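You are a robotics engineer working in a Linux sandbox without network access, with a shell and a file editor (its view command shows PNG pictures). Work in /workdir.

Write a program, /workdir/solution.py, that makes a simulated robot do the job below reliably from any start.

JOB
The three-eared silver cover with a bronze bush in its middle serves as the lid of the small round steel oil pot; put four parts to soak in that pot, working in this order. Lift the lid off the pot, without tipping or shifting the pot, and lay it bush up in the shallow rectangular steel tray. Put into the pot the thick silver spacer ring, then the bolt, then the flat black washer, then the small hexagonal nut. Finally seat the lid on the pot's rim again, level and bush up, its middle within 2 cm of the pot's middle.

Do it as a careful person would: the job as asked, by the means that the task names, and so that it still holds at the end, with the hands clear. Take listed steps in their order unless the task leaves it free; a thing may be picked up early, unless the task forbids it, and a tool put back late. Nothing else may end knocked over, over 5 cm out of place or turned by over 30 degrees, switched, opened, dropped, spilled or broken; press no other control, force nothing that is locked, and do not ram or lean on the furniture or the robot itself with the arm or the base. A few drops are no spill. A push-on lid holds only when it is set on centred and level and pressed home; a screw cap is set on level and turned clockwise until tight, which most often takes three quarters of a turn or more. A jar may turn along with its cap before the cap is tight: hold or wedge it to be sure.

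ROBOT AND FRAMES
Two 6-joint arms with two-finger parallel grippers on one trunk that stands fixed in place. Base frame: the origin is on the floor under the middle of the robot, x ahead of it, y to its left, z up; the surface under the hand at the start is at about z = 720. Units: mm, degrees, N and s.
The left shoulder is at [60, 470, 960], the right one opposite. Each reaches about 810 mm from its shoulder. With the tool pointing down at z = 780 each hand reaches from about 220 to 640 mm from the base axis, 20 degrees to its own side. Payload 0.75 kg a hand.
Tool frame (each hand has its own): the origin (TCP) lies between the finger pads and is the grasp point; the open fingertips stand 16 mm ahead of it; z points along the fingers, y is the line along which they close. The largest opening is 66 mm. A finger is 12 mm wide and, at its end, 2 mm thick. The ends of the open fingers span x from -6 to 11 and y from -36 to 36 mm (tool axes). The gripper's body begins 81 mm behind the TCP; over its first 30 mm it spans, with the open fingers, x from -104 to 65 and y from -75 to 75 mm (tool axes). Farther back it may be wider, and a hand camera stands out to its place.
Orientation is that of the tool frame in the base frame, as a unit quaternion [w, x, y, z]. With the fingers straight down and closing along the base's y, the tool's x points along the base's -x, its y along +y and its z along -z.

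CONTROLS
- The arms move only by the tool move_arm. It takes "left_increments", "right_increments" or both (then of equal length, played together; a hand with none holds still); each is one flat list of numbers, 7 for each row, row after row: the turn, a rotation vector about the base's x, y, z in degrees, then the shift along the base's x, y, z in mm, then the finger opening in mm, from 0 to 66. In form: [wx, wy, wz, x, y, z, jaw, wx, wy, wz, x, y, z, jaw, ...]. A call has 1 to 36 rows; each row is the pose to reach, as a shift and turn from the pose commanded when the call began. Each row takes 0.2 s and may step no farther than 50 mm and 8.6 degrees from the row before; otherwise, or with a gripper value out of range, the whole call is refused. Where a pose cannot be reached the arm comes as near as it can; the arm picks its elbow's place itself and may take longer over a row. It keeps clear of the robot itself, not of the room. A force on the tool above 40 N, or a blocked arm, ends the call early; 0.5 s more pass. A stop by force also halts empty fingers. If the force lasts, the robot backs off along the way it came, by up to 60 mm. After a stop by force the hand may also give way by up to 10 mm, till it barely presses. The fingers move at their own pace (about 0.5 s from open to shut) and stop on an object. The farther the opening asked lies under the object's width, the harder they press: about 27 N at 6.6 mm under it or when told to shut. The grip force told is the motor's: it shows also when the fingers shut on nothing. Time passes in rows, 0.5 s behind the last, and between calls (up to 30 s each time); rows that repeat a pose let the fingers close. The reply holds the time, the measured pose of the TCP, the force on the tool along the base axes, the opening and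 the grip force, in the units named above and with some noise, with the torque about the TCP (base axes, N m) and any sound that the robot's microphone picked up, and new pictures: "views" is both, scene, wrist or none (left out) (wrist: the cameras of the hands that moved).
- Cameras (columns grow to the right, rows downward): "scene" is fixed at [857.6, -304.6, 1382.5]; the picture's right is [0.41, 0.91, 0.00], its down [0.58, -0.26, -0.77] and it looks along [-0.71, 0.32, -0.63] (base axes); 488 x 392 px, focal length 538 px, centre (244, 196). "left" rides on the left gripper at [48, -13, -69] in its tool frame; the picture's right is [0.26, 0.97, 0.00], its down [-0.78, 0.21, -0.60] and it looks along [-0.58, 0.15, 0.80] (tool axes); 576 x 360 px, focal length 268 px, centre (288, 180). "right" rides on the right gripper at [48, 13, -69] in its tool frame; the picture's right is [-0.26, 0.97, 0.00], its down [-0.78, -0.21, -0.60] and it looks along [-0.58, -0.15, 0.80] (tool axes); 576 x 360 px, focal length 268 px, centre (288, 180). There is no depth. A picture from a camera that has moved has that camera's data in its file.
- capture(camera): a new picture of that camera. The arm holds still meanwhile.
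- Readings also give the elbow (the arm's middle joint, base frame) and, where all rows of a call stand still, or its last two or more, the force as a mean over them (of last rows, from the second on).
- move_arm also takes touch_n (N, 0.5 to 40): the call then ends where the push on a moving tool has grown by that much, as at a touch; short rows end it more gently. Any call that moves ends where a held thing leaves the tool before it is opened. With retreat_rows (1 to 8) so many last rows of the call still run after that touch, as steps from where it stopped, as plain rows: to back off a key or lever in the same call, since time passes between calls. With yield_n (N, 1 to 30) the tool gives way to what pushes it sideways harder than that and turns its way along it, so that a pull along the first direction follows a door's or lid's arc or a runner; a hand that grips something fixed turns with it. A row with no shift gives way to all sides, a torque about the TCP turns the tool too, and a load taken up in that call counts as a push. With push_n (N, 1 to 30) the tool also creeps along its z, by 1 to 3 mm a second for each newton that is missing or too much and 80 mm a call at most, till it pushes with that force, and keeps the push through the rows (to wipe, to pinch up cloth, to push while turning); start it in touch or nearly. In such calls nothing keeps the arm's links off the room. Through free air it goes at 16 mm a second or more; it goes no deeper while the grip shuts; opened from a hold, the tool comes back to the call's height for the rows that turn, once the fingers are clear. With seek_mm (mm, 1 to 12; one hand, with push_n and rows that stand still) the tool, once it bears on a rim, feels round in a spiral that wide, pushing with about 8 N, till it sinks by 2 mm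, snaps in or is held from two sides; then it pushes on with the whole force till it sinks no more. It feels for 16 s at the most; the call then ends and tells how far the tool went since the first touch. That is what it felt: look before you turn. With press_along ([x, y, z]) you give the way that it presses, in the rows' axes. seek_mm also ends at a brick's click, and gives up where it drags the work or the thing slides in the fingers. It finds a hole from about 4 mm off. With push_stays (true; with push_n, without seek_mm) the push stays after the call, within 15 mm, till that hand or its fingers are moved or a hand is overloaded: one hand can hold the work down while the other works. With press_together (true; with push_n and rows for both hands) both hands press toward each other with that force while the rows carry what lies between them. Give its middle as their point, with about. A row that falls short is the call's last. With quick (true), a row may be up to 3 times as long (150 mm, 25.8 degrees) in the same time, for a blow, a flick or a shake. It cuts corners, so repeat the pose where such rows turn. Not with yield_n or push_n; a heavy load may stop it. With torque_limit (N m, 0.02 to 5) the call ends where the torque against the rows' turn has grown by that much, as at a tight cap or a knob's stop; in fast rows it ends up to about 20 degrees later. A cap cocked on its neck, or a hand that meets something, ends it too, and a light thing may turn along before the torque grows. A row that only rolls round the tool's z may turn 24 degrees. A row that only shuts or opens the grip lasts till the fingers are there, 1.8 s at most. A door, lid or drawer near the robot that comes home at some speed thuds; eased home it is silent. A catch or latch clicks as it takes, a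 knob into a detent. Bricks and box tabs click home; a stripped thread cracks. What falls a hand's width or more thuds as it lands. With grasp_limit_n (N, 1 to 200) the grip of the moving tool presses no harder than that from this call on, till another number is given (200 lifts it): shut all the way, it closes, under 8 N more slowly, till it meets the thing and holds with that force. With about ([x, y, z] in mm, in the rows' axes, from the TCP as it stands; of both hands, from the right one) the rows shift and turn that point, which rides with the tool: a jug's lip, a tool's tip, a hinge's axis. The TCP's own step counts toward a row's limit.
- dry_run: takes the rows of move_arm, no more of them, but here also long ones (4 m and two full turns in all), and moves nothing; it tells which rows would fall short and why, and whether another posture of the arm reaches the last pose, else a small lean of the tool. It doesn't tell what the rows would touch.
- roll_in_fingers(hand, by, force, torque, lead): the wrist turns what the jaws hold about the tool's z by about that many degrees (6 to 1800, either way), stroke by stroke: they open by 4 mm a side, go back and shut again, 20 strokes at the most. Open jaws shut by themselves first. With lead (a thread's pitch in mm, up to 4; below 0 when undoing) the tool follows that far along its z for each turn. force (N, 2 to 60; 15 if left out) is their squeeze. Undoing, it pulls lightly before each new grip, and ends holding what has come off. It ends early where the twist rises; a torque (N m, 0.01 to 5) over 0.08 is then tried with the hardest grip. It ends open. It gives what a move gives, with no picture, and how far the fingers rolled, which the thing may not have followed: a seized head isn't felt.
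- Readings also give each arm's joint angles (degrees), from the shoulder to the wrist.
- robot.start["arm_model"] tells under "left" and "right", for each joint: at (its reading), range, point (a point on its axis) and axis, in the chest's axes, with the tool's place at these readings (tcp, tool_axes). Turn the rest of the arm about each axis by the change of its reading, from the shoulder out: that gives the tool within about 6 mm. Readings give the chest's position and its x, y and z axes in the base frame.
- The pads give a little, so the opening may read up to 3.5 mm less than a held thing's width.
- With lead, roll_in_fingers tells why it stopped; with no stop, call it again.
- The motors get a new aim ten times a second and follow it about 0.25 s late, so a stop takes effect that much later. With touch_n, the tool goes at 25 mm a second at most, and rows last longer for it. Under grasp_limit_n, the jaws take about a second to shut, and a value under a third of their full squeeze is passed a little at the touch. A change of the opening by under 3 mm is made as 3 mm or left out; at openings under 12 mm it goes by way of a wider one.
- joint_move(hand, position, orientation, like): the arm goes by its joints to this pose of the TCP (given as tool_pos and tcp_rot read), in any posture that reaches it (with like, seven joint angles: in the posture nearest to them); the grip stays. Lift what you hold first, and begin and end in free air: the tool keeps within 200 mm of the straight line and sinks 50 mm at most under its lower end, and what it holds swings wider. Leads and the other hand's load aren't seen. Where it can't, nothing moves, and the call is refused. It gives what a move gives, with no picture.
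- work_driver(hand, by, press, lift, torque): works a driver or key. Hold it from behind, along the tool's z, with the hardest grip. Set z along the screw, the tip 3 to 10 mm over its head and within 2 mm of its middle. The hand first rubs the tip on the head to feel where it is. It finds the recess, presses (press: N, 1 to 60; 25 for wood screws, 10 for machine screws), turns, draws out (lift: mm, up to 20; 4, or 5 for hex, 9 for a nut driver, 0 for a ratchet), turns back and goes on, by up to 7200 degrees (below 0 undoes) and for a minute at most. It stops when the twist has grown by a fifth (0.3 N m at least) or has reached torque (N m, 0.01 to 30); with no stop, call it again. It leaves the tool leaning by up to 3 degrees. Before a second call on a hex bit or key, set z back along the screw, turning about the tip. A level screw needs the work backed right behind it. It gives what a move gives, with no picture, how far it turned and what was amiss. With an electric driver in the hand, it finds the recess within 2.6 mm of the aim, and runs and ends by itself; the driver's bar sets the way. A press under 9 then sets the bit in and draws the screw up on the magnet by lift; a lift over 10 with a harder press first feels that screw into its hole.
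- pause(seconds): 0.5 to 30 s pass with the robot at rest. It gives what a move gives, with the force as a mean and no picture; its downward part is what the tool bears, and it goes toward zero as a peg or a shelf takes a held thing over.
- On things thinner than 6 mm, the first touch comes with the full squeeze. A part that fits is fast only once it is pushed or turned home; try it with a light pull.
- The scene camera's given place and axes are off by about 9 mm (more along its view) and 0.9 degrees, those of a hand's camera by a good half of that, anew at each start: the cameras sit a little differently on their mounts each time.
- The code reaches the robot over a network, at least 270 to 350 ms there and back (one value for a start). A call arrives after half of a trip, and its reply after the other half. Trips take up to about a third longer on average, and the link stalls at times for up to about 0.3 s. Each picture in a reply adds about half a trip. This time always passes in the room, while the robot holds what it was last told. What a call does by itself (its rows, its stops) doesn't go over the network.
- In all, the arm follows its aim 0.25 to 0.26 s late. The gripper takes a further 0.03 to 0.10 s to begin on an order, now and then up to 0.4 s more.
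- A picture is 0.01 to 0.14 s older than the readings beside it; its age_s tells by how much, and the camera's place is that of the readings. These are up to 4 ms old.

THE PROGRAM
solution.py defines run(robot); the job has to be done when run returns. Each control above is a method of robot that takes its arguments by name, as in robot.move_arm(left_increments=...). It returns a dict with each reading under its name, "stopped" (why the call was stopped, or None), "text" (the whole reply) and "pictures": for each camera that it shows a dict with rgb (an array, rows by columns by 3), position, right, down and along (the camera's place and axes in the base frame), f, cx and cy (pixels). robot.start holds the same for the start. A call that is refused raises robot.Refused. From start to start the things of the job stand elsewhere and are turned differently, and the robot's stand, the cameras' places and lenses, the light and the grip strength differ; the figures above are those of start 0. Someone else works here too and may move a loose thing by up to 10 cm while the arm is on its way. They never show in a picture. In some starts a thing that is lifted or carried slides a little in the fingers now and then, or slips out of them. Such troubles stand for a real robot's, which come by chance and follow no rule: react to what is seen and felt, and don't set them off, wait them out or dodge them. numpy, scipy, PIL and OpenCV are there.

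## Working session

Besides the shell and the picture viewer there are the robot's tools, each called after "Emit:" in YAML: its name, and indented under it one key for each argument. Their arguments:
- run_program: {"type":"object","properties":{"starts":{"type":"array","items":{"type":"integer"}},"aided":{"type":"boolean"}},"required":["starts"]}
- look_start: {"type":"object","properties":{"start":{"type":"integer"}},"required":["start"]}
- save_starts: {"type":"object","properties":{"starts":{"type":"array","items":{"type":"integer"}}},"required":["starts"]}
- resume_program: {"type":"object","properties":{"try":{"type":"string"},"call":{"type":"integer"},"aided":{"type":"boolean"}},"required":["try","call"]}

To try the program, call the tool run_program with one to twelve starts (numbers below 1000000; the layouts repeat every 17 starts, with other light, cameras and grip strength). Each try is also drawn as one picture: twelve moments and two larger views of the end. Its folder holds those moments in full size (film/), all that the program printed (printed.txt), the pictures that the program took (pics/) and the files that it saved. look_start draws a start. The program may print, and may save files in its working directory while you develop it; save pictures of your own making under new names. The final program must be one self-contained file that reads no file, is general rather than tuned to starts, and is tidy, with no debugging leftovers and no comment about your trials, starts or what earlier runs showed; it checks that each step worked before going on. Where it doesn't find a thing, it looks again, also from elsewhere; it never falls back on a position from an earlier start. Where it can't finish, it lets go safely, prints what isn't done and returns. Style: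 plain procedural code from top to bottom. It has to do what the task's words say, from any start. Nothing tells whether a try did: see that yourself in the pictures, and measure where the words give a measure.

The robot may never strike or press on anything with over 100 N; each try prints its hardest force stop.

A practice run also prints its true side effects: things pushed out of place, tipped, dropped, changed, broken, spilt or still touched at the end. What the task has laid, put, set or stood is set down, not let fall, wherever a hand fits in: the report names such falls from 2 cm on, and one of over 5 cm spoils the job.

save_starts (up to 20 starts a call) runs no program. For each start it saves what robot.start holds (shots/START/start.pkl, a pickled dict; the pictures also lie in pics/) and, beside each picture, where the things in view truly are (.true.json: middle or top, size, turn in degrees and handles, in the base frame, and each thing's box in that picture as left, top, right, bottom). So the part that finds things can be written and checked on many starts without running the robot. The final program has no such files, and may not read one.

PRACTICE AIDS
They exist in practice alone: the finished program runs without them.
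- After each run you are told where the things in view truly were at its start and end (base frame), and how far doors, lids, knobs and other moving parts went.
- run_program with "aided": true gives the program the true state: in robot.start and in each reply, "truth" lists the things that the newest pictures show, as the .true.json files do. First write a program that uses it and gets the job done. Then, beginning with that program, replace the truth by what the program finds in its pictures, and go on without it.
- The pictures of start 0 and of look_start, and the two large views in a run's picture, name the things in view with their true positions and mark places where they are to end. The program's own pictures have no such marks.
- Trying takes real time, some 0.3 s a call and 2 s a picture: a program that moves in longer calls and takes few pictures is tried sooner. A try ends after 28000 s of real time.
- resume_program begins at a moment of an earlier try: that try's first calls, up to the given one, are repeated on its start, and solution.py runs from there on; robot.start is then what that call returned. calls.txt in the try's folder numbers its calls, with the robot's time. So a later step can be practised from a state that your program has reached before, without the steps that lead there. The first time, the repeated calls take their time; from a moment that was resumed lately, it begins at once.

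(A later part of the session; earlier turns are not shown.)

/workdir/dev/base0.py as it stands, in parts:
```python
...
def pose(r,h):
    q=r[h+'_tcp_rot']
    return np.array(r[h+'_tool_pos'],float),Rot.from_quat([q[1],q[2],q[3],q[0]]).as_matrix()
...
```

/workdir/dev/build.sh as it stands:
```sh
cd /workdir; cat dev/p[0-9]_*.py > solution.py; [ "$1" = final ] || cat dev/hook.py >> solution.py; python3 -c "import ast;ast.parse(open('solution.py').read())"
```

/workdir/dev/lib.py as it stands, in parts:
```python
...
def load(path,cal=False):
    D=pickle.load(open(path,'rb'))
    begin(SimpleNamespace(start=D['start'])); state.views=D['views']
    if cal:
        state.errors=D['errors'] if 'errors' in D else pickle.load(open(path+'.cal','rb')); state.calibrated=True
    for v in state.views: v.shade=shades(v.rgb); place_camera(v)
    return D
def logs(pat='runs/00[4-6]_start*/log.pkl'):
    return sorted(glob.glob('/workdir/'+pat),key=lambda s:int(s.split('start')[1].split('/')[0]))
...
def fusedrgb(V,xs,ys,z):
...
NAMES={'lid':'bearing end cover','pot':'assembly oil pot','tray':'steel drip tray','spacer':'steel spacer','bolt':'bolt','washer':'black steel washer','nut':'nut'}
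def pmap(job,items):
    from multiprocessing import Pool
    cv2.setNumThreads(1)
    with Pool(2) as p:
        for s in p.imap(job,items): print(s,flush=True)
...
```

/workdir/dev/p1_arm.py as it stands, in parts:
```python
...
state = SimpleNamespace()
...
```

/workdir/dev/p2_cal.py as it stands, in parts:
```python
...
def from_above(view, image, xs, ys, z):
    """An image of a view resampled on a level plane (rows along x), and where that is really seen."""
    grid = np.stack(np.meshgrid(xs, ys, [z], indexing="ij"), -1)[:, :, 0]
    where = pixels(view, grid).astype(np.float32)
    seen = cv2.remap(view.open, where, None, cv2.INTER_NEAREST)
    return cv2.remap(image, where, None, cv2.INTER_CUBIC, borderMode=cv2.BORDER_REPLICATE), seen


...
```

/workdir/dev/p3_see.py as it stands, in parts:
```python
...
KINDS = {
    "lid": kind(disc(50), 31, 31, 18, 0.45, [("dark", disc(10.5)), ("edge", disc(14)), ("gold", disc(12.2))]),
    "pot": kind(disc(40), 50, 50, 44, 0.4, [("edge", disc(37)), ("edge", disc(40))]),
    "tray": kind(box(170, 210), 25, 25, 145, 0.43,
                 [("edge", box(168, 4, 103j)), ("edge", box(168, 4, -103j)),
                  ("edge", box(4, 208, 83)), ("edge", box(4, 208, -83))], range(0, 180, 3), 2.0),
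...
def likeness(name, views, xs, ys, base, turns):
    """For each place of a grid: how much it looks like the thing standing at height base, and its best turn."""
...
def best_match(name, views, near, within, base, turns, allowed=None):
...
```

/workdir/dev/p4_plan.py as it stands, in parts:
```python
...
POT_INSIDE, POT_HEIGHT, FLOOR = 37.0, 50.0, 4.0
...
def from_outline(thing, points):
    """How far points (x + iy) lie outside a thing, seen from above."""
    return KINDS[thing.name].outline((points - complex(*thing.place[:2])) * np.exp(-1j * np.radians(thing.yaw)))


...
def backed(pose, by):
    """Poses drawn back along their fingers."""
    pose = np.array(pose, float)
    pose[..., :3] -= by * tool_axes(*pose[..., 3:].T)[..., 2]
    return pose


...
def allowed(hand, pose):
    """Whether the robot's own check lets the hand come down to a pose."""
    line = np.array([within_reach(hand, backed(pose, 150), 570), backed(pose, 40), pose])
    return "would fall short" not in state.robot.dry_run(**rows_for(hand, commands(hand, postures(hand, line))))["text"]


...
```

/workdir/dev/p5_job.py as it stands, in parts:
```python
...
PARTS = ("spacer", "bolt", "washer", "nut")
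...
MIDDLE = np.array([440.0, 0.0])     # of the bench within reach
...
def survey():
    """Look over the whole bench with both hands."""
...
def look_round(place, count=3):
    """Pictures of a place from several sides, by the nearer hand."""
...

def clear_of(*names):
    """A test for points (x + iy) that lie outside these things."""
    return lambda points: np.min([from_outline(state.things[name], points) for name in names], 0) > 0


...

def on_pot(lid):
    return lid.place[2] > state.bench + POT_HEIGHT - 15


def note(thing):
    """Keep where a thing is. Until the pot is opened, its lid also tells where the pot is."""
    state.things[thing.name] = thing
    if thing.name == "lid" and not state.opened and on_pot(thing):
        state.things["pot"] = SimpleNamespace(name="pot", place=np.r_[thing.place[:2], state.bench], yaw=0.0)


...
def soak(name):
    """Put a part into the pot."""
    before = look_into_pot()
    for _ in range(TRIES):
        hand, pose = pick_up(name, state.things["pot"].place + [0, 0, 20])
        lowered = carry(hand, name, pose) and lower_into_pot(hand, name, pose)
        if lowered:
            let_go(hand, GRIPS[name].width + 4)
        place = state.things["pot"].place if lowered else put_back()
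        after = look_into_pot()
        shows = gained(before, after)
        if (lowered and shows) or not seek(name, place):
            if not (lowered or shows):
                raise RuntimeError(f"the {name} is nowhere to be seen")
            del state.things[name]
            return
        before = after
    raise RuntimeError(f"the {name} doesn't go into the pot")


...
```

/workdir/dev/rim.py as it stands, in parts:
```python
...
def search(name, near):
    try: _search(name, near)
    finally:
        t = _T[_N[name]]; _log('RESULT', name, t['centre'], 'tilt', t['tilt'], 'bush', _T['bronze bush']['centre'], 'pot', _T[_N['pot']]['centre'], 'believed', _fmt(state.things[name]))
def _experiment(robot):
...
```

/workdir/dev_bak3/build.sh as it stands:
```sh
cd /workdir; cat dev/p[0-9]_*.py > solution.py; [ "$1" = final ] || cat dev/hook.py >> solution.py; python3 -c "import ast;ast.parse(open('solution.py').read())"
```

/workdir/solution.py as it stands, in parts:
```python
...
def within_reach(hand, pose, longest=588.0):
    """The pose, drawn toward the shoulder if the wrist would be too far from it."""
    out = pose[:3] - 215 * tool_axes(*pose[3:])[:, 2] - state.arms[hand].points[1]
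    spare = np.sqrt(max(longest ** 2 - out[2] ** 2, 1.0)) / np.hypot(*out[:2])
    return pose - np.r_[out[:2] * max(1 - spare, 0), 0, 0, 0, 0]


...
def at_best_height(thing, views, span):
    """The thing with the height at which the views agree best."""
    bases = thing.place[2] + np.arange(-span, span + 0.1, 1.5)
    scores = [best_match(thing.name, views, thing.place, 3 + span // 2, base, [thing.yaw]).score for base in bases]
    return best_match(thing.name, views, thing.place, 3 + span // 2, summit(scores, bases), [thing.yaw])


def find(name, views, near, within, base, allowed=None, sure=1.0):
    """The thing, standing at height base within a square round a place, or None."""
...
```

```bash
cd /workdir; for s in 7 21 34 26; do echo == $s; grep -E "RESULT|DRY|STOP|SOUND| take |seek|None *$" runs/023_start$s/trace.txt | grep -vE "find lid|rise|set_jaw|soak|lay_lid" | cut -c1-150; done
```

```text
== 7
 56 143.8 take left lid [330.8  -1.4 778.7 -90.    0.    0. ] -> True 
 75 190.4 seek lid [263.1 188.7 723.2] -> True 
 91 219.0 take right spacer [ 405.3 -218.2  727.2   20.     0.     0. ] -> True 
102 247.7 seek spacer [ 217.5 -321.3  719.2] -> True 
102 247.7 RESULT laid spacer [207.0, -319.0, 728.0] 0 spacer[ 210.8 -319.7  719.2] y0 s0.83
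119 278.7 take right spacer [ 210.8 -319.7  727.2    0.   -21.     0. ] -> True 
139 316.9 DRY right hand would fall short: row 3 (row 3: the arm would meet the robot's body; short by 9.0 mm and 0.0 degrees; no clear posture reache
140 316.9 DRY right hand would fall short: row 3 (row 3: the arm would meet the robot's body; short by 9.0 mm and 0.0 degrees; no clear posture reache
141 316.9 DRY right hand would fall short: row 3 (row 3: the arm would meet the robot's body; short by 12.0 mm and 0.0 degrees; no clear posture reach
142 316.9 DRY right hand would fall short: row 3 (row 3: the arm would meet the robot's body; short by 8.0 mm and 0.0 degrees; no clear posture reache
143 316.9 DRY right hand would fall short: row 3 (row 3: the arm would meet the robot's body; short by 14.0 mm and 0.0 degrees; no clear posture reach
159 352.9 take right bolt [ 237.2 -226.8  720.7   61.5  -18.    12. ] -> True 
170 382.2 seek bolt [ 206.  -306.6  719.2] -> True 
170 382.2 RESULT laid bolt [201.0, -305.0, 729.0] 0 bolt[ 205.8 -305.9  719.2] y252 s0.46
192 425.1 take right bolt [ 208.  -299.3  720.7   72.   -12.    24. ] -> True 
227 484.6 take right washer [ 293.1 -189.   721.2   50.     0.     0. ] -> True 
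231 493.7 SOUND heard: thud
239 517.8 find washer [3] [ 199.8 -171.   719.2] 130 719.2  -> None 
239 517.8 find washer [3] [ 199.8 -171.   719.2] 130 723.2  -> None 
283 613.9 find washer [20] [440.   0.] 450 719.2  -> None 
283 613.9 find washer [20] [440.   0.] 450 723.2  -> None 
283 613.9 seek washer [ 199.8 -171.   719.2] -> False 
== 21
 58 154.3 take right lid [404.2 -87.3 778.6  80.   27.    0. ] -> True 
 79 211.9 seek lid [292.9 149.1 723.1] -> True 
 95 243.2 take right spacer [ 373.1 -196.8  727.1   70.     0.     0. ] -> True 
106 272.4 seek spacer [ 220.5 -104.2  719.1] -> True 
106 272.4 RESULT laid spacer [213.0, -103.0, 728.0] 0 spacer[ 217.8 -103.1  719.1] y0 s0.63
123 305.6 take right spacer [ 217.8 -103.1  727.1    0.   -18.     0. ] -> True 
142 342.3 DRY right hand would fall short: row 3 (row 3: the arm would meet the robot's body; short by 6.0 mm and 0.0 degrees; no clear posture reache
143 342.3 DRY right hand would fall short: row 3 (row 3: the arm would meet the robot's body; short by 8.0 mm and 0.0 degrees; no clear posture reache
144 342.3 DRY right hand would fall short: row 3 (row 3: the arm would meet the robot's body; short by 9.0 mm and 0.0 degrees; no clear posture reache
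145 342.3 DRY right hand would fall short: row 3 (row 3: the arm would meet the robot's body; short by 13.0 mm and 0.0 degrees; no clear posture reach
146 342.3 DRY right hand would fall short: row 3 (row 3: the arm would meet the robot's body; short by 5.0 mm and 0.0 degrees; no clear posture reache
162 385.1 take right bolt [ 259.  -164.2  720.6   39.    -9.     0. ] -> True 
173 414.3 find bolt [3] [207.  -80.  719.1] 130 719.1  -> None 
173 414.3 find bolt [3] [207.  -80.  719.1] 130 723.1  -> None 
217 515.5 find bolt [20] [440.   0.] 450 719.1  -> None 
217 515.5 find bolt [20] [440.   0.] 450 723.1  -> None 
217 515.5 seek bolt [207.  -80.  719.1] -> False 
== 34
 57 146.7 take left lid [399.  -43.8 778.7 -80.   18.    0. ] -> True 
 76 195.7 seek lid [314.9 223.  723.2] -> True 
 92 225.9 take right spacer [324.  -96.1 727.2  70.    0.    0. ] -> True 
103 257.8 seek spacer [ 212.1 -163.8  719.2] -> True 
103 257.8 RESULT laid spacer [205.0, -167.0, 728.0] 0 spacer[ 203.6 -166.5  719.2] y0 s0.74
121 291.4 take right spacer [ 203.6 -166.5  727.2    0.   -24.     0. ] -> True 
140 327.3 DRY right hand would fall short: row 3 (row 3: the arm would meet the robot's body; short by 13.0 mm and 0.0 degrees; no clear posture reach
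141 327.3 DRY right hand would fall short: row 3 (row 3: the arm would meet the robot's body; short by 9.0 mm and 0.0 degrees; no clear posture reache
142 327.3 DRY right hand would fall short: row 3 (row 3: the arm would meet the robot's body; short by 9.0 mm and 0.0 degrees; no clear posture reache
143 327.3 DRY right hand would fall short: row 3 (row 3: the arm would meet the robot's body; short by 11.0 mm and 0.0 degrees; no clear posture reach
144 327.3 DRY right hand would fall short: row 3 (row 3: the arm would meet the robot's body; short by 10.0 mm and 0.0 degrees; no clear posture reach
161 369.0 take right bolt [ 321.2 -317.7  720.7  103.5   -3.     0. ] -> True 
172 400.4 seek bolt [210.3 -59.7 719.2] -> True 
172 400.4 RESULT laid bolt [210.0, -68.0, 729.0] 0 bolt[210.4 -67.2 719.2] y266 s0.55
177 409.2 DRY right hand would fall short: row 3 (row 3: the arm would meet the robot's body; short by 10.0 mm and 0.0 degrees; no clear posture reach
178 409.2 DRY right hand would fall short: row 3 (row 3: the arm would meet the robot's body; short by 9.0 mm and 0.0 degrees; no clear posture reache
179 409.2 DRY right hand would fall short: row 3 (row 3: the arm would meet the robot's body; short by 8.0 mm and 0.0 degrees; no clear posture reache
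180 409.2 DRY right hand would fall short: row 3 (row 3: the arm would meet the robot's body; short by 9.0 mm and 0.0 degrees; no clear posture reache
181 409.2 DRY right hand would fall short: row 3 (row 3: the arm would meet the robot's body; short by 8.0 mm and 0.0 degrees; no clear posture reache
186 429.9 find bolt [1] [210.4 -67.2 719.2] 30 719.2 -> None 
186 429.9 close_in right bolt [210.4 -67.2 723.4  85.5  -3.   30. ] -> None 
186 429.9 take right bolt [210.4 -67.2 720.7  85.5  -3.   30. ] -> False 
195 450.6 seek bolt [210.4 -67.2 719.2] -> True 
209 479.2 take right bolt [ 252.4 -112.6  720.7   87.    -3.     6. ] -> True 
246 542.7 take right washer [ 259.5 -214.5  721.2   10.     0.     0. ] -> True 
257 572.8 seek washer [ 209.5 -162.7  719.2] -> True 
257 572.8 RESULT laid washer [214.0, -163.0, 721.0] 0 washer[ 212.3 -163.   719.2] y0 s0.84
262 582.2 DRY right hand would fall short: row 3 (row 3: the arm would meet the robot's body; short by 7.0 mm and 0.0 degrees; no clear posture reache
277 608.1 take right washer [ 212.3 -163.   721.2    0.   -18.     0. ] -> True 
311 675.3 take right nut [289.7  65.7 720.7 102.5   9.    0. ] -> True 
312 675.3 STOP stopped in row 20 (right hand): the held thing left the tool; the commanded pose is now the measured one
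322 701.6 seek nut [ 250.4 -105.8  719.2] -> True 
322 701.6 RESULT laid nut [259.0, -70.0, 724.0] 0 nut[258.5 -71.1 719.2] y-2 s0.81
340 738.6 take right nut [258.5 -71.1 720.7  -2.5   0.    0. ] -> True 
371 797.0 take left lid [ 317.2  218.3  734.5 -100.    18.     0. ] -> True 
372 797.0 STOP stopped in row 9 (left hand): the held thing left the tool; the commanded pose is now the measured one
382 823.4 seek lid [315.6 220.2 719.2] -> True 
389 845.4 seek pot [399.4 -43.2 769.2] -> True 
403 874.6 take left lid [ 310.6  215.6  734.4 -100.    18.     0. ] -> True 
423 927.0 seek lid [399.7 -43.1 769.2] -> True 
== 26
 58 152.0 take right lid [405.1 -64.5 779.9  60.   21.    0. ] -> True 
 80 206.5 seek lid [297.8 115.3 724.4] -> True 
 96 235.5 take right spacer [ 357.9 -160.   728.4   60.     0.     0. ] -> True 
107 263.4 seek spacer [ 216.2 -267.2  720.4] -> True 
107 263.4 RESULT laid spacer [210.0, -268.0, 728.0] 0 spacer[ 214.4 -269.3  720.4] y0 s0.77
124 295.2 take right spacer [ 214.4 -269.3  728.4   -0.   -18.     0. ] -> True 
142 329.5 DRY right hand would fall short: row 3 (row 3: the arm would meet the robot's body; short by 7.0 mm and 0.0 degrees; no clear posture reache
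143 329.5 DRY right hand would fall short: row 3 (row 3: the arm would meet the robot's body; short by 11.0 mm and 0.0 degrees; no clear posture reach
144 329.5 DRY right hand would fall short: row 3 (row 3: the arm would meet the robot's body; short by 5.0 mm and 0.0 degrees; no clear posture reache
145 329.5 DRY right hand would fall short: row 3 (row 3: the arm would meet the robot's body; short by 10.0 mm and 0.0 degrees; no clear posture reach
146 329.5 DRY right hand would fall short: row 3 (row 3: the arm would meet the robot's body; short by 14.0 mm and 0.0 degrees; no clear posture reach
153 355.4 find bolt [1] [ 382.7 -248.4  720.4] 30 720.4 -> None 
153 355.4 close_in right bolt [ 382.7 -248.4  721.9   69.     0.     0. ] -> None 
153 355.4 take right bolt [ 382.7 -248.4  721.9   69.     0.     0. ] -> False 
162 375.1 seek bolt [ 382.7 -248.4  720.4] -> True 
176 405.0 take right bolt [ 330.  -317.7  721.9   67.5   -3.     0. ] -> True 
187 437.2 seek bolt [ 208.5 -178.5  720.4] -> True 
187 437.2 RESULT laid bolt [203.0, -175.0, 729.0] 0 bolt[ 208.5 -177.1  720.4] y104 s0.48
192 447.2 DRY right hand would fall short: row 3 (row 3: the arm would meet the robot's body; short by 11.0 mm and 0.0 degrees; no clear posture reach
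193 447.2 DRY right hand would fall short: row 3 (row 3: the arm would meet the robot's body; short by 15.0 mm and 0.0 degrees; no clear posture reach
194 447.2 DRY right hand would fall short: row 3 (row 3: the arm would meet the robot's body; short by 9.0 mm and 0.0 degrees; no clear posture reache
195 447.2 DRY right hand would fall short: row 3 (row 3: the arm would meet the robot's body; short by 14.0 mm and 0.0 degrees; no clear posture reach
196 447.2 DRY right hand would fall short: row 3 (row 3: the arm would meet the robot's body; short by 7.0 mm and 0.0 degrees; no clear posture reache
214 489.9 take right bolt [ 208.5 -177.1  721.9  103.5    9.    30. ] -> True 
250 553.1 take right washer [ 284.2 -287.8  722.4   50.     0.     0. ] -> True 
261 581.2 seek washer [ 205.  -326.5  720.4] -> True 
261 581.2 RESULT laid washer [203.0, -326.0, 721.0] 0 washer[ 206.6 -327.1  720.4] y0 s0.83
273 604.2 STOP ["right hand out of reach, approached as far as the arm can: row 4 (row 4: the arm would meet the robot's body; short by 4.0 mm and 0.0
274 606.4 STOP ["right hand out of reach, approached as far as the arm can: row 1 (row 1: the arm would meet the robot's body; short by 8.0 mm and 1.0
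275 607.5 STOP ["right hand out of reach, approached as far as the arm can: row 1 (row 1: the arm would meet the robot's body; short by 9.0 mm and 1.0
277 611.2 take right washer [ 206.6 -327.1  722.4   -0.   -18.     0. ] -> False 
286 631.3 seek washer [ 206.1 -326.9  720.4] -> True 
294 644.6 STOP ["right hand out of reach, approached as far as the arm can: row 4 (row 4: the arm would meet the robot's body; short by 4.0 mm and 0.0
295 646.8 STOP ["right hand out of reach, approached as far as the arm can: row 1 (row 1: the arm would meet the robot's body; short by 8.0 mm and 1.0
296 647.8 STOP ["right hand out of reach, approached as far as the arm can: row 1 (row 1: the arm would meet the robot's body; short by 7.0 mm and 1.0
298 651.6 take right washer [ 206.8 -327.   722.4    0.   -18.     0. ] -> False 
307 671.5 seek washer [ 206.  -326.7  720.4] -> True 
315 685.0 STOP ["right hand out of reach, approached as far as the arm can: row 4 (row 4: the arm would meet the robot's body; short by 4.0 mm and 0.0
315 687.2 take right washer [ 206.7 -326.7  722.4   -0.   -18.     0. ] -> False 
324 707.0 seek washer [ 206.  -327.   720.4] -> True 
325 707.0 DRY right hand would fall short: row 2, 3 (row 2: the arm would meet the robot's body; short by 67.0 mm and 0.0 degrees; no clear posture re
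326 707.0 DRY right hand would fall short: row 2, 3 (row 2: the arm would meet the robot's body; short by 74.0 mm and 0.0 degrees; no clear posture re
327 707.0 DRY right hand would fall short: row 2, 3 (row 2: the arm would meet the robot's body; short by 75.0 mm and 0.0 degrees; no clear posture re
328 707.0 DRY right hand would fall short: row 2, 3 (row 2: the arm would meet the robot's body; short by 74.0 mm and 0.0 degrees; no clear posture re
329 707.0 DRY right hand would fall short: row 2, 3 (row 2: the arm would meet the robot's body; short by 60.0 mm and 0.0 degrees; no clear posture re
343 734.2 take right washer [ 206.7 -326.8  722.4    0.   -24.     0. ] -> True 
377 804.4 take right nut [280.3 -99.7 721.9  70.    0.    0. ] -> True 
388 833.6 seek nut [ 208.3 -103.5  720.4] -> True 
388 833.6 RESULT laid nut [194.0, -101.0, 724.0] 0 nut[ 200.  -102.5  720.4] y38 s0.82
406 874.1 take right nut [ 200.  -102.5  721.9  -22.5  -33.    -6. ] -> True 
438 931.3 take right lid [298.8 117.  734.5  60.   21.    0. ] -> True 
458 979.4 seek lid [405.7 -64.4 770.4] -> True 
```

```bash
cd /workdir && grep -n "look_round view" runs/023_start21/trace.txt | tail -3; cat > dev/t40.py <<'EOF'
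exec(open('/workdir/dev/lib.py').read())
D=load('/workdir/runs/023_start21/log.pkl',True); state.bench=D['bench']; state.things=D['things']
V=state.views; L=V[-23:-20]; S=V[-20:]
P=np.array([204.5,-86,state.bench])
for W in (L,S):
    t=best_match('bolt',W,P,12,state.bench,KINDS['bolt'].turns); print(t.place,t.yaw,t.score)
    t=best_match('bolt',W,np.array([330,-85,0]),130,state.bench,KINDS['bolt'].turns,clear_of('tray','pot','lid')); print(' wide',t.place,t.yaw,t.score)
xs,ys=P[0]+np.arange(-45,45,.33),P[1]+np.arange(-45,45,.33)
ims=[from_above(v,v.rgb,xs,ys,state.bench+8)[0] for v in L]+[fusedrgb(S,xs,ys,state.bench+8)]
cv2.imwrite('/workdir/m.png',np.hstack(ims)[::-1,::-1,::-1])
print([v.place.round() for v in L])
EOF
python3 dev/t40.py
```

```text
171:169 404.8 look right look_round view 41
172:171 408.5 look right look_round view 42
173:173 414.3 look right look_round view 43
[204.9  -84.41 719.06] 78.0 0.34927356523660136
 wide [203.99 -88.05 719.06] 78.0 0.36377003065202523
[204.53 -86.7  719.06] 258.0 0.35399183284725494
 wide [204.77 -85.74 719.06] 78.0 0.356260425359986
[array([ 213., -161.,  998.]), array([ 202.,  -51., 1008.]), array([ 389., -155.,  975.])]
```

View /workdir/m.png

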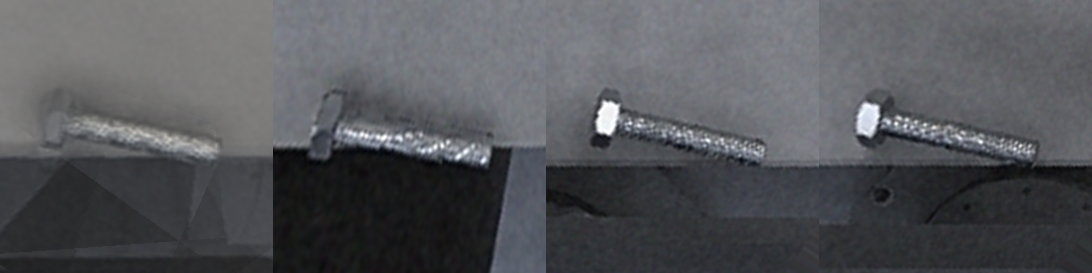

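```bash
cd /workdir && cat > dev/t41.py <<'EOF'
# best true / best false score per part: survey, and look_round triples
exec(open('/workdir/dev/lib.py').read())
import re
def job(p):
    D=load(p,True); state.bench=D['bench']; state.things=D['things']; V=state.views; out=p.split('/')[3]
    T=V[19].truth
    state.things['lid'].place=state.things['pot'].place+[0,0,50]
    for n in PARTS:
        c=complex(*T[NAMES[n]]['centre'][:2])
        t=best_match(n,V[:20],[c.real,c.imag],14,state.bench,KINDS[n].turns)
        ok=lambda q:(abs(q-complex(*t.place[:2]))>(40 if n=='bolt' else 15))&clear_of('tray','pot','lid')(q)
        f=best_match(n,V[:20],MIDDLE,450,state.bench,KINDS[n].turns,ok)
        ok2=lambda q:(abs(q-complex(*t.place[:2]))>(40 if n=='bolt' else 15))&clear_of('pot','lid')(q)
        g=best_match(n,V[:20],MIDDLE,450,state.bench+4,KINDS[n].turns,ok2)
        f=max(f,g,key=lambda a:a.score)
        out+=' | %s %.2f/%.2f (%d,%d)'%(n[0],t.score,f.score,*f.place[:2])
    return out
pmap(job,logs('runs/02[01]_start*/log.pkl'))
print({n:KINDS[n].enough for n in PARTS})
EOF
time python3 dev/t41.py
```

```text
021_start67 | s 0.79/0.40 (870,137) | b 0.53/0.40 (699,170) | w 0.85/0.31 (365,67) | n 0.78/0.37 (582,332)
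020_start67 | s 0.79/0.41 (870,138) | b 0.54/0.40 (699,169) | w 0.88/0.30 (365,66) | n 0.78/0.35 (418,-341)
020_start68 | s 0.80/0.43 (520,362) | b 0.53/0.37 (233,291) | w 0.87/0.33 (474,237) | n 0.63/0.34 (275,318)
021_start72 | s 0.75/0.46 (522,396) | b 0.51/0.33 (309,248) | w 0.84/0.31 (183,432) | n 0.76/0.40 (171,-433)
020_start76 | s 0.81/0.37 (452,374) | b 0.58/0.42 (189,282) | w 0.81/0.38 (188,381) | n 0.81/0.36 (709,85)
020_start78 | s 0.83/0.43 (595,379) | b 0.49/0.33 (505,207) | w 0.86/0.33 (682,-373) | n 0.78/0.39 (569,439)
020_start80 | s 0.81/0.44 (512,442) | b 0.53/0.33 (587,-406) | w 0.86/0.33 (174,-419) | n 0.79/0.38 (590,-412)
020_start81 | s 0.81/0.34 (851,182) | b 0.55/0.43 (659,192) | w 0.90/0.28 (536,319) | n 0.72/0.38 (673,231)
020_start83 | s 0.81/0.42 (465,403) | b 0.54/0.33 (414,299) | w 0.89/0.32 (422,281) | n 0.76/0.34 (439,386)
021_start85 | s 0.78/0.44 (521,439) | b 0.53/0.38 (352,321) | w 0.82/0.35 (183,384) | n 0.70/0.37 (497,416)
021_start91 | s 0.78/0.43 (521,296) | b 0.52/0.37 (325,402) | w 0.86/0.36 (225,323) | n 0.76/0.37 (505,431)
021_start95 | s 0.83/0.45 (595,378) | b 0.51/0.28 (670,-355) | w 0.87/0.29 (681,-373) | n 0.79/0.39 (255,447)
021_start96 | s 0.74/0.44 (618,353) | b 0.49/0.33 (459,345) | w 0.75/0.33 (315,334) | n 0.76/0.46 (176,446)
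021_start98 | s 0.82/0.35 (852,181) | b 0.55/0.40 (659,190) | w 0.90/0.30 (669,225) | n 0.74/0.38 (500,-301)
021_start99 | s 0.79/0.43 (565,388) | b 0.50/0.39 (457,172) | w 0.89/0.31 (525,264) | n 0.70/0.38 (589,-400)
020_start103 | s 0.77/0.44 (508,408) | b 0.49/0.34 (578,-372) | w 0.85/0.33 (220,447) | n 0.79/0.38 (583,-350)
{'spacer': 0.57, 'bolt': 0.41, 'washer': 0.55, 'nut': 0.56}
real	3m23.262s
user	6m1.895s
sys	0m32.843s
```

```bash
cd /workdir && cat > dev/t42.py <<'EOF'
exec(open('/workdir/dev/lib.py').read())
def job(p):
    D=load(p,True); state.bench=D['bench']; state.things=D['things']; V=state.views; out=p.split('/')[3]
    T=V[19].truth; n='bolt'
    state.things['lid'].place=state.things['pot'].place+[0,0,50]
    c=complex(*T[NAMES[n]]['centre'][:2])
    xs,ys=np.arange(171.,890),np.arange(-450.,450); q=xs[:,None]+1j*ys
    d=from_outline(state.things['tray'],q); ok=(abs(q-c)>45)&clear_of('pot','lid')(q)
    S=likeness(n,V[:20],xs,ys,state.bench,KINDS[n].turns)[0]*ok
    i=np.unravel_index(S.argmax(),S.shape); out+=' best %.2f d%.0f'%(S[i],d[i])
    for nm,m in (('out>6',d>6),('out>12',d>12),('in>10',d<-10),('in>16',d<-16)):
        R=S*m; i=np.unravel_index(R.argmax(),S.shape); out+=' | %s %.2f (%d,%d) d%.0f'%(nm,R[i],xs[i[0]],ys[i[1]],d[i])
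    return out
pmap(job,logs('runs/02[01]_start*/log.pkl'))
EOF
time python3 dev/t42.py
```

```text
021_start67 best 0.34 d-6 | out>6 0.27 (419,-349) d522 | out>12 0.27 (419,-349) d522 | in>10 0.24 (576,328) d-15 | in>16 0.18 (578,329) d-16
020_start67 best 0.34 d-6 | out>6 0.26 (425,-343) d513 | out>12 0.26 (425,-343) d513 | in>10 0.20 (576,326) d-15 | in>16 0.18 (577,326) d-16
020_start68 best 0.34 d-10 | out>6 0.28 (470,362) d82 | out>12 0.28 (470,362) d82 | in>10 0.34 (233,292) d-10 | in>16 0.16 (246,296) d-23
021_start72 best 0.29 d-8 | out>6 0.25 (192,446) d216 | out>12 0.25 (192,446) d216 | in>10 0.25 (262,219) d-10 | in>16 0.16 (325,256) d-16
020_start76 best 0.40 d-11 | out>6 0.32 (408,352) d37 | out>12 0.32 (408,352) d37 | in>10 0.40 (331,304) d-11 | in>16 0.19 (286,232) d-83
020_start78 best 0.39 d-9 | out>6 0.29 (549,398) d53 | out>12 0.29 (549,398) d53 | in>10 0.35 (507,208) d-10 | in>16 0.16 (361,210) d-43
020_start80 best 0.33 d514 | out>6 0.33 (587,-407) d514 | out>12 0.33 (587,-407) d514 | in>10 0.30 (387,171) d-10 | in>16 0.21 (269,331) d-24
020_start81 best 0.44 d-7 | out>6 0.22 (799,214) d91 | out>12 0.22 (799,214) d91 | in>10 0.25 (552,325) d-10 | in>16 0.16 (590,127) d-20
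020_start83 best 0.35 d-9 | out>6 0.29 (416,302) d72 | out>12 0.29 (416,302) d72 | in>10 0.34 (442,162) d-10 | in>16 0.15 (426,205) d-25
021_start85 best 0.34 d-10 | out>6 0.29 (470,376) d85 | out>12 0.29 (470,376) d85 | in>10 0.34 (356,323) d-10 | in>16 0.16 (382,155) d-26
021_start91 best 0.39 d-7 | out>6 0.28 (471,320) d65 | out>12 0.28 (471,320) d65 | in>10 0.38 (326,404) d-11 | in>16 0.23 (261,323) d-46
021_start95 best 0.32 d-9 | out>6 0.28 (675,-356) d534 | out>12 0.28 (675,-356) d534 | in>10 0.28 (508,207) d-10 | in>16 0.16 (362,210) d-43
021_start96 best 0.38 d-7 | out>6 0.27 (633,-396) d586 | out>12 0.27 (633,-396) d586 | in>10 0.31 (391,355) d-10 | in>16 0.17 (319,321) d-18
021_start98 best 0.40 d-8 | out>6 0.23 (790,203) d89 | out>12 0.23 (790,203) d89 | in>10 0.32 (552,324) d-10 | in>16 0.14 (591,126) d-21
021_start99 best 0.37 d-10 | out>6 0.34 (587,-432) d501 | out>12 0.34 (587,-432) d501 | in>10 0.36 (460,186) d-10 | in>16 0.21 (335,283) d-26
020_start103 best 0.36 d-9 | out>6 0.34 (578,-372) d557 | out>12 0.34 (578,-372) d557 | in>10 0.30 (319,307) d-10 | in>16 0.20 (280,182) d-45
real	1m20.328s
user	2m19.901s
sys	0m8.197s
```

```bash
cd /workdir && python3 - <<'EOF'
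p='dev/p5_job.py'; s=open(p).read()
def rep(a,b):
    global s
    assert s.count(a)==1,(a,s.count(a))
    s=s.replace(a,b)
a=s.index("def clear_of("); b=s.index("def on_pot(")
s=s[:a]+'''def on_bench(points):
    """Which points (x + iy) lie outside the tray, the pot and the lid."""
    return np.min([from_outline(state.things[name], points) for name in ("tray", "pot", "lid")], 0) > 0


def in_tray(points):
    """Which points lie on the tray's free floor, away from the rim that is mirrored in it."""
    return (from_outline(state.things["tray"], points) < -13) & (from_outline(state.things["lid"], points) > 0)


def spot(name, views, near, within, sure=1.0):
    """A thing as the views show it within a square round a place, wherever it can stand; or None."""
    if name == "lid":
        found = [find(name, views, near, within, state.bench + base, sure=sure)
                 for base in np.linspace(FLOOR, POT_HEIGHT, 4)]
        lid = max(filter(None, found), key=lambda thing: thing.score, default=None)
        return lid and at_best_height(lid, views, 12)
    if name in PARTS:
        return (find(name, views, near, within, state.bench, on_bench, sure)
                or find(name, views, near, within, state.bench + FLOOR, in_tray, sure))
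    return find(name, views, near, within, state.bench, sure=sure)


def seek(name, near, sure=1.0):
    """Look for a thing again: round a place, then all over the bench. True if it is found."""
    views = look_round(near)
    thing = spot(name, views, near, 130) or spot(name, survey(), MIDDLE, 450) or spot(name, views, near, 130, sure)
    if thing:
        note(thing)
    return bool(thing)


def search(name, near):
    """Look for a thing that has to be somewhere, so that a poorer likeness will do in the end."""
    if not seek(name, near, 0.8):
        raise RuntimeError(f"the {name} is nowhere to be seen")


'''+s[b:]
rep('''        if (lowered and shows) or not seek(name, place):
            if not (lowered or shows):
                raise RuntimeError(f"the {name} is nowhere to be seen")
            del state.things[name]
            return
''','''        if not (lowered or shows):
            search(name, place)
        elif (lowered and shows) or not seek(name, place):
            del state.things[name]
            return
''')
open(p,'w').write(s)
p='dev/p4_plan.py'; s=open(p).read()
rep('''    """Whether the robot's own check lets the hand come down to a pose."""
    line = np.array([within_reach(hand, backed(pose, 150), 570), backed(pose, 40), pose])
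''','''    """Whether the robot's own check lets the hand come down to a pose, and feel its way a little beyond it."""
    line = np.array([within_reach(hand, backed(pose, 150), 570), backed(pose, 40), pose - [3, 0, 9, 0, 0, 0]])
''')
open(p,'w').write(s)
EOF
bash dev/build.sh; cat dev/rim.py >> solution.py
```

```text
(no output)
```

Emit:
run_program:
  starts: [1,5,10,16]
  aided: true

```text
start 1: the program ran to its end; ended at 698 s after 333 calls; force stops 0; side effects: none; picture: runs/024_start1/film.png
truly, at the start (base frame, mm): bearing end cover middle [402.0, 0.0, 780.0], turned -90.0 degrees; steel drip tray top [328.0, 231.0, 723.0], turned -79.0 degrees; steel spacer middle [365.0, -167.0, 728.0], turned -29.0 degrees; assembly oil pot middle [402.0, 0.0, 745.0], turned -90.0 degrees; bolt middle [472.0, -226.0, 729.0], turned 64.0 degrees; black steel washer middle [251.0, -107.0, 721.0], turned 11.0 degrees; nut middle [270.0, -3.0, 724.0], turned 90.0 degrees; bronze bush middle [402.0, 0.0, 791.0], slid to 0.0 (shut 0.0, open 11.0); steel drip tray middle [328.0, 231.0, 732.0], turned -79.0 degrees; red air valve middle [596.0, 120.0, 794.0], turned to 90.0 degrees (shut 0.0, open 90.0); black clamp lever middle [580.0, -21.0, 794.0], turned to 0.0 degrees (shut 0.0, open 90.0); taper roller bearing middle [512.0, 320.0, 735.0], turned 0.0 degrees; taper roller bearing middle [512.0, 400.0, 735.0], turned -30.0 degrees
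truly, at the end (base frame, mm): bearing end cover middle [403.0, -1.0, 780.0], turned -70.0 degrees; steel drip tray top [330.0, 229.0, 723.0], turned -78.0 degrees; steel spacer middle [365.0, -167.0, 728.0], turned -29.0 degrees; assembly oil pot middle [402.0, 0.0, 745.0], turned -90.0 degrees; bolt middle [472.0, -226.0, 729.0], turned 64.0 degrees; black steel washer middle [251.0, -107.0, 721.0], turned 11.0 degrees; nut middle [270.0, -3.0, 724.0], turned 90.0 degrees; bronze bush middle [403.0, -1.0, 791.0], slid to 0.0 (shut 0.0, open 11.0); red air valve middle [596.0, 120.0, 794.0], turned to 90.0 degrees (shut 0.0, open 90.0); black clamp lever middle [580.0, -21.0, 794.0], turned to 0.0 degrees (shut 0.0, open 90.0); steel drip tray middle [330.0, 229.0, 732.0], turned -78.0 degrees; gauge power key middle [628.0, -380.0, 855.0], slid to -0.0 (shut 0.0, open 2.0); gauge lifting lever middle [645.0, -424.0, 858.0], turned to -0.0 degrees (shut 0.0, open 60.0); gauge plunger middle [640.0, -380.0, 801.0], slid to -0.0 (shut 0.0, open 37.0)
truly, parts that move: bronze bush slides from 0 (shut) to 11 (open) mm: 0 at the start, 0 to 0 on the way, 0 at the end; red air valve turns from 0 (shut) to 90 (open) degrees: 90 at the start, 90 to 90 on the way, 90 at the end; black clamp lever turns from 0 (shut) to 90 (open) degrees: 0 at the start, 0 to 0 on the way, 0 at the end; gauge power key slides from 0 (shut) to 2 (open) mm: -0 at the start, -0 to -0 on the way, -0 at the end; bolts drawer slides from 0 (shut) to 360 (open) mm: 0 at the start, 0 to 0 on the way, 0 at the end; gauge lifting lever turns from 0 (shut) to 60 (open) degrees: -0 at the start, -0 to -0 on the way, -0 at the end; gauge plunger slides from 0 (shut) to 37 (open) mm: -0 at the start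, -0 to -0 on the way, -0 at the end; plugs drawer slides from 0 (shut) to 360 (open) mm: 0 at the start, 0 to 0 on the way, 0 at the end

start 5: the program ran to its end; ended at 952 s after 414 calls; force stops 0; side effects: none; picture: runs/024_start5/film.png
truly, at the start (base frame, mm): bearing end cover middle [400.0, -50.0, 780.0], turned -90.0 degrees; steel drip tray top [413.0, 115.0, 723.0], turned 90.0 degrees; steel spacer middle [337.0, -269.0, 728.0], turned -81.0 degrees; assembly oil pot middle [400.0, -50.0, 745.0], turned -90.0 degrees; bolt middle [269.0, -332.0, 729.0], turned 179.0 degrees; black steel washer middle [256.0, -268.0, 721.0], turned -46.0 degrees; nut middle [309.0, -67.0, 724.0], turned -131.0 degrees; bronze bush middle [400.0, -50.0, 791.0], slid to 0.0 (shut 0.0, open 11.0); steel drip tray middle [413.0, 115.0, 732.0], turned 90.0 degrees; gauge power key middle [628.0, -430.0, 855.0], slid to -0.0 (shut 0.0, open 2.0); red air valve middle [596.0, 70.0, 794.0], turned to 90.0 degrees (shut 0.0, open 90.0); black clamp lever middle [580.0, -71.0, 794.0], turned to 0.0 degrees (shut 0.0, open 90.0); gauge lifting lever middle [645.0, -474.0, 858.0], turned to -0.0 degrees (shut 0.0, open 60.0); gauge plunger middle [640.0, -430.0, 801.0], slid to -0.0 (shut 0.0, open 37.0); taper roller bearing middle [510.0, 270.0, 735.0], turned 0.0 degrees; bearing outer ring middle [605.0, 268.0, 732.0], turned -90.0 degrees
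truly, at the end (base frame, mm): bearing end cover middle [404.0, -52.0, 780.0], turned -67.0 degrees; steel drip tray top [414.0, 115.0, 723.0], turned 90.0 degrees; steel spacer middle [337.0, -269.0, 728.0], turned -81.0 degrees; assembly oil pot middle [402.0, -50.0, 745.0], turned -92.0 degrees; bolt middle [269.0, -332.0, 729.0], turned 179.0 degrees; black steel washer middle [256.0, -268.0, 721.0], turned -46.0 degrees; nut middle [309.0, -67.0, 724.0], turned -131.0 degrees; bronze bush middle [404.0, -52.0, 791.0], slid to 0.0 (shut 0.0, open 11.0); black clamp lever middle [580.0, -71.0, 794.0], turned to 0.0 degrees (shut 0.0, open 90.0); red air valve middle [596.0, 70.0, 794.0], turned to 90.0 degrees (shut 0.0, open 90.0); taper roller bearing middle [510.0, 350.0, 735.0], turned -30.0 degrees; taper roller bearing middle [510.0, 270.0, 735.0], turned 0.0 degrees; gauge power key middle [628.0, -430.0, 855.0], slid to -0.0 (shut 0.0, open 2.0); taper roller bearing middle [510.0, 430.0, 735.0], turned -60.0 degrees; steel drip tray middle [414.0, 115.0, 732.0], turned 90.0 degrees; gauge plunger middle [640.0, -430.0, 801.0], slid to -0.0 (shut 0.0, open 37.0)
truly, parts that move: bronze bush slides from 0 (shut) to 11 (open) mm: 0 at the start, 0 to 0 on the way, 0 at the end; gauge power key slides from 0 (shut) to 2 (open) mm: -0 at the start, -0 to -0 on the way, -0 at the end; red air valve turns from 0 (shut) to 90 (open) degrees: 90 at the start, 90 to 90 on the way, 90 at the end; black clamp lever turns from 0 (shut) to 90 (open) degrees: 0 at the start, 0 to 0 on the way, 0 at the end; gauge lifting lever turns from 0 (shut) to 60 (open) degrees: -0 at the start, -0 to -0 on the way, -0 at the end; gauge plunger slides from 0 (shut) to 37 (open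) mm: -0 at the start, -0 to -0 on the way, -0 at the end; bolts drawer slides from 0 (shut) to 360 (open) mm: 0 at the start, 0 to 0 on the way, 0 at the end; plugs drawer slides from 0 (shut) to 360 (open) mm: 0 at the start, 0 to 0 on the way, 0 at the end

start 10: the program ran to its end; ended at 682 s after 326 calls; force stops 0; side effects: none; picture: runs/024_start10/film.png
truly, at the start (base frame, mm): bearing end cover middle [490.0, 50.0, 780.0], turned -90.0 degrees; steel drip tray top [419.0, 252.0, 723.0], turned -88.0 degrees; steel spacer middle [357.0, -92.0, 728.0], turned 5.0 degrees; assembly oil pot middle [490.0, 50.0, 745.0], turned -90.0 degrees; bolt middle [412.0, -280.0, 729.0], turned 12.0 degrees; black steel washer middle [354.0, -2.0, 721.0], turned 162.0 degrees; nut middle [387.0, 76.0, 724.0], turned -100.0 degrees; bronze bush middle [490.0, 50.0, 791.0], slid to 0.0 (shut 0.0, open 11.0); steel drip tray middle [419.0, 252.0, 732.0], turned -88.0 degrees; red air valve middle [696.0, 170.0, 794.0], turned to 90.0 degrees (shut 0.0, open 90.0); black clamp lever middle [680.0, 29.0, 794.0], turned to 0.0 degrees (shut 0.0, open 90.0); taper roller bearing middle [600.0, 370.0, 735.0], turned 0.0 degrees; plugs drawer middle [486.0, 230.0, 597.0], slid to 0.0 (shut 0.0, open 360.0); bearing outer ring middle [695.0, 368.0, 732.0], turned -90.0 degrees
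truly, at the end (base frame, mm): bearing end cover middle [489.0, 48.0, 780.0], turned -90.0 degrees; steel spacer middle [357.0, -92.0, 728.0], turned 5.0 degrees; assembly oil pot middle [490.0, 50.0, 745.0], turned -90.0 degrees; bolt middle [412.0, -280.0, 729.0], turned 12.0 degrees; black steel washer middle [354.0, -2.0, 721.0], turned 162.0 degrees; nut middle [387.0, 76.0, 724.0], turned -100.0 degrees; bronze bush middle [489.0, 48.0, 791.0], slid to 0.0 (shut 0.0, open 11.0); steel drip tray middle [419.0, 252.0, 732.0], turned -88.0 degrees; red air valve middle [696.0, 170.0, 794.0], turned to 90.0 degrees (shut 0.0, open 90.0); black clamp lever middle [680.0, 29.0, 794.0], turned to 0.0 degrees (shut 0.0, open 90.0); taper roller bearing middle [600.0, 370.0, 735.0], turned 0.0 degrees; blue parts tray middle [650.0, 490.0, 729.0], turned -90.0 degrees; gauge power key middle [728.0, -330.0, 855.0], slid to -0.0 (shut 0.0, open 2.0); bolts drawer middle [486.0, -270.0, 597.0], slid to 0.0 (shut 0.0, open 360.0); gauge lifting lever middle [745.0, -374.0, 858.0], turned to -0.0 degrees (shut 0.0, open 60.0)
truly, parts that move: bronze bush slides from 0 (shut) to 11 (open) mm: 0 at the start, 0 to 0 on the way, 0 at the end; red air valve turns from 0 (shut) to 90 (open) degrees: 90 at the start, 90 to 90 on the way, 90 at the end; black clamp lever turns from 0 (shut) to 90 (open) degrees: 0 at the start, 0 to 0 on the way, 0 at the end; plugs drawer slides from 0 (shut) to 360 (open) mm: 0 at the start, 0 to 0 on the way, 0 at the end; bolts drawer slides from 0 (shut) to 360 (open) mm: 0 at the start, 0 to 0 on the way, 0 at the end; gauge power key slides from 0 (shut) to 2 (open) mm: -0 at the start, -0 to -0 on the way, -0 at the end; gauge plunger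 slides from 0 (shut) to 37 (open) mm: -0 at the start, -0 to -0 on the way, -0 at the end; gauge lifting lever turns from 0 (shut) to 60 (open) degrees: -0 at the start, -0 to -0 on the way, -0 at the end

start 16: the program ran to its end; ended at 773 s after 337 calls; force stops 0; side effects: none; picture: runs/024_start16/film.png
truly, at the start (base frame, mm): bearing end cover middle [545.0, -21.0, 780.0], turned -135.0 degrees; steel drip tray top [620.0, 227.0, 723.0], turned -119.0 degrees; steel spacer middle [520.0, -113.0, 728.0], turned -149.0 degrees; assembly oil pot middle [545.0, -21.0, 745.0], turned -135.0 degrees; bolt middle [344.0, -211.0, 729.0], turned -67.0 degrees; black steel washer middle [437.0, -44.0, 721.0], turned -119.0 degrees; nut middle [361.0, 66.0, 724.0], turned -87.0 degrees; bronze bush middle [545.0, -21.0, 791.0], slid to 0.0 (shut 0.0, open 11.0); steel drip tray middle [620.0, 227.0, 732.0], turned -119.0 degrees; gauge lifting lever middle [404.0, -438.0, 858.0], turned to -0.0 degrees (shut 0.0, open 60.0); gauge plunger middle [431.0, -403.0, 801.0], slid to -0.0 (shut 0.0, open 37.0); black clamp lever middle [643.0, -106.0, 794.0], turned to 0.0 degrees (shut 0.0, open 90.0)
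truly, at the end (base frame, mm): bearing end cover middle [552.0, -22.0, 780.0], turned -168.0 degrees; steel drip tray top [620.0, 227.0, 723.0], turned -120.0 degrees; steel spacer middle [520.0, -113.0, 728.0], turned -149.0 degrees; assembly oil pot middle [545.0, -21.0, 745.0], turned -135.0 degrees; bolt middle [344.0, -211.0, 729.0], turned -67.0 degrees; black steel washer middle [437.0, -44.0, 721.0], turned -119.0 degrees; nut middle [361.0, 66.0, 724.0], turned -87.0 degrees; black clamp lever middle [643.0, -106.0, 794.0], turned to 0.0 degrees (shut 0.0, open 90.0); bronze bush middle [552.0, -22.0, 791.0], slid to 0.0 (shut 0.0, open 11.0); red air valve middle [753.0, -18.0, 794.0], turned to 90.0 degrees (shut 0.0, open 90.0); steel drip tray middle [620.0, 227.0, 732.0], turned -120.0 degrees
truly, parts that move: bronze bush slides from 0 (shut) to 11 (open) mm: 0 at the start, 0 to 0 on the way, 0 at the end; gauge lifting lever turns from 0 (shut) to 60 (open) degrees: -0 at the start, -0 to -0 on the way, -0 at the end; gauge plunger slides from 0 (shut) to 37 (open) mm: -0 at the start, -0 to -0 on the way, -0 at the end; black clamp lever turns from 0 (shut) to 90 (open) degrees: 0 at the start, 0 to 0 on the way, 0 at the end; bolts drawer slides from 0 (shut) to 360 (open) mm: 0 at the start, 0 to 0 on the way, 0 at the end; gauge power key slides from 0 (shut) to 2 (open) mm: -0 at the start, -0 to -0 on the way, -0 at the end; red air valve turns from 0 (shut) to 90 (open) degrees: 90 at the start, 90 to 90 on the way, 90 at the end; plugs drawer slides from 0 (shut) to 360 (open) mm: 0 at the start, 0 to 0 on the way, 0 at the end
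```

```bash
cd /workdir; for s in 1 5 10 16; do echo == $s; grep -E "RESULT|DRY|STOP|DROP|take .*False|set_down.*False|still.*False" runs/024_start$s/trace.txt | sed 's/RESULT //; s/believed//' | cut -c1-160 | grep -A1 -E "DROP|False|STOP|DRY" | grep -v '^--'; done
```

```text
== 1
 93 222.8 DROP lid after 76
102 238.6 lid [337.0, 183.0, 745.0] tilt 17 bush [336.0, 186.0, 756.0] pot [402.0, 0.0, 745.0]  lid[330.4 189.7 731.6] y0 s0.64
189 412.4 DROP lid after 95
198 428.3 lid [340.0, 192.0, 734.0] tilt 0 bush [340.0, 192.0, 745.0] pot [402.0, 0.0, 745.0]  lid[335.9 192.3 721. ] y0 s0.55
286 602.7 DROP lid after 40
295 619.8 lid [334.0, 202.0, 734.0] tilt 0 bush [334.0, 202.0, 745.0] pot [402.0, 0.0, 745.0]  lid[328.2 203.3 722.2] y0 s0.60
== 5
 91 216.1 DROP lid after 89
144 334.6 lid [407.0, 57.0, 747.0] tilt 19 bush [407.0, 60.0, 757.0] pot [400.0, -50.0, 745.0]  lid[407.8  61.8 735.6] y0 s0.65
265 608.5 DROP lid after 71
274 625.6 lid [420.0, 76.0, 734.0] tilt 0 bush [420.0, 76.0, 745.0] pot [402.0, -49.0, 745.0]  lid[419.7  75.2 724.9] y0 s0.75
364 829.5 DROP lid after 89
374 853.8 lid [415.0, 81.0, 734.0] tilt 0 bush [415.0, 81.0, 745.0] pot [402.0, -49.0, 745.0]  lid[414.8  81.2 724.1] y0 s0.72
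== 10
 93 222.3 DROP lid after 46
102 238.8 lid [425.0, 222.0, 734.0] tilt 0 bush [425.0, 222.0, 745.0] pot [490.0, 50.0, 745.0]  lid[416.  224.2 723.8] y0 s0.71
185 405.1 DROP lid after 46
194 421.5 lid [433.0, 214.0, 734.0] tilt 0 bush [433.0, 214.0, 745.0] pot [490.0, 50.0, 745.0]  lid[424.4 216.6 723.4] y0 s0.69
278 588.7 DROP lid after 84
287 605.0 lid [441.0, 226.0, 734.0] tilt 0 bush [441.0, 226.0, 745.0] pot [490.0, 50.0, 745.0]  lid[433.7 228.9 721.7] y0 s0.83
== 16
 93 222.1 DROP lid after 43
102 241.5 lid [620.0, 200.0, 734.0] tilt 0 bush [620.0, 200.0, 745.0] pot [545.0, -20.0, 745.0]  lid[624.3 204.5 727.5] y0 s0.74
191 440.4 DROP lid after 43
200 459.6 lid [618.0, 205.0, 734.0] tilt 0 bush [618.0, 205.0, 745.0] pot [545.0, -21.0, 745.0]  lid[622.1 209.7 728.1] y0 s0.74
288 658.2 DROP lid after 59
297 676.7 lid [617.0, 193.0, 734.0] tilt 0 bush [617.0, 193.0, 745.0] pot [545.0, -21.0, 745.0]  lid[621.1 197.5 728.5] y0 s0.73
```

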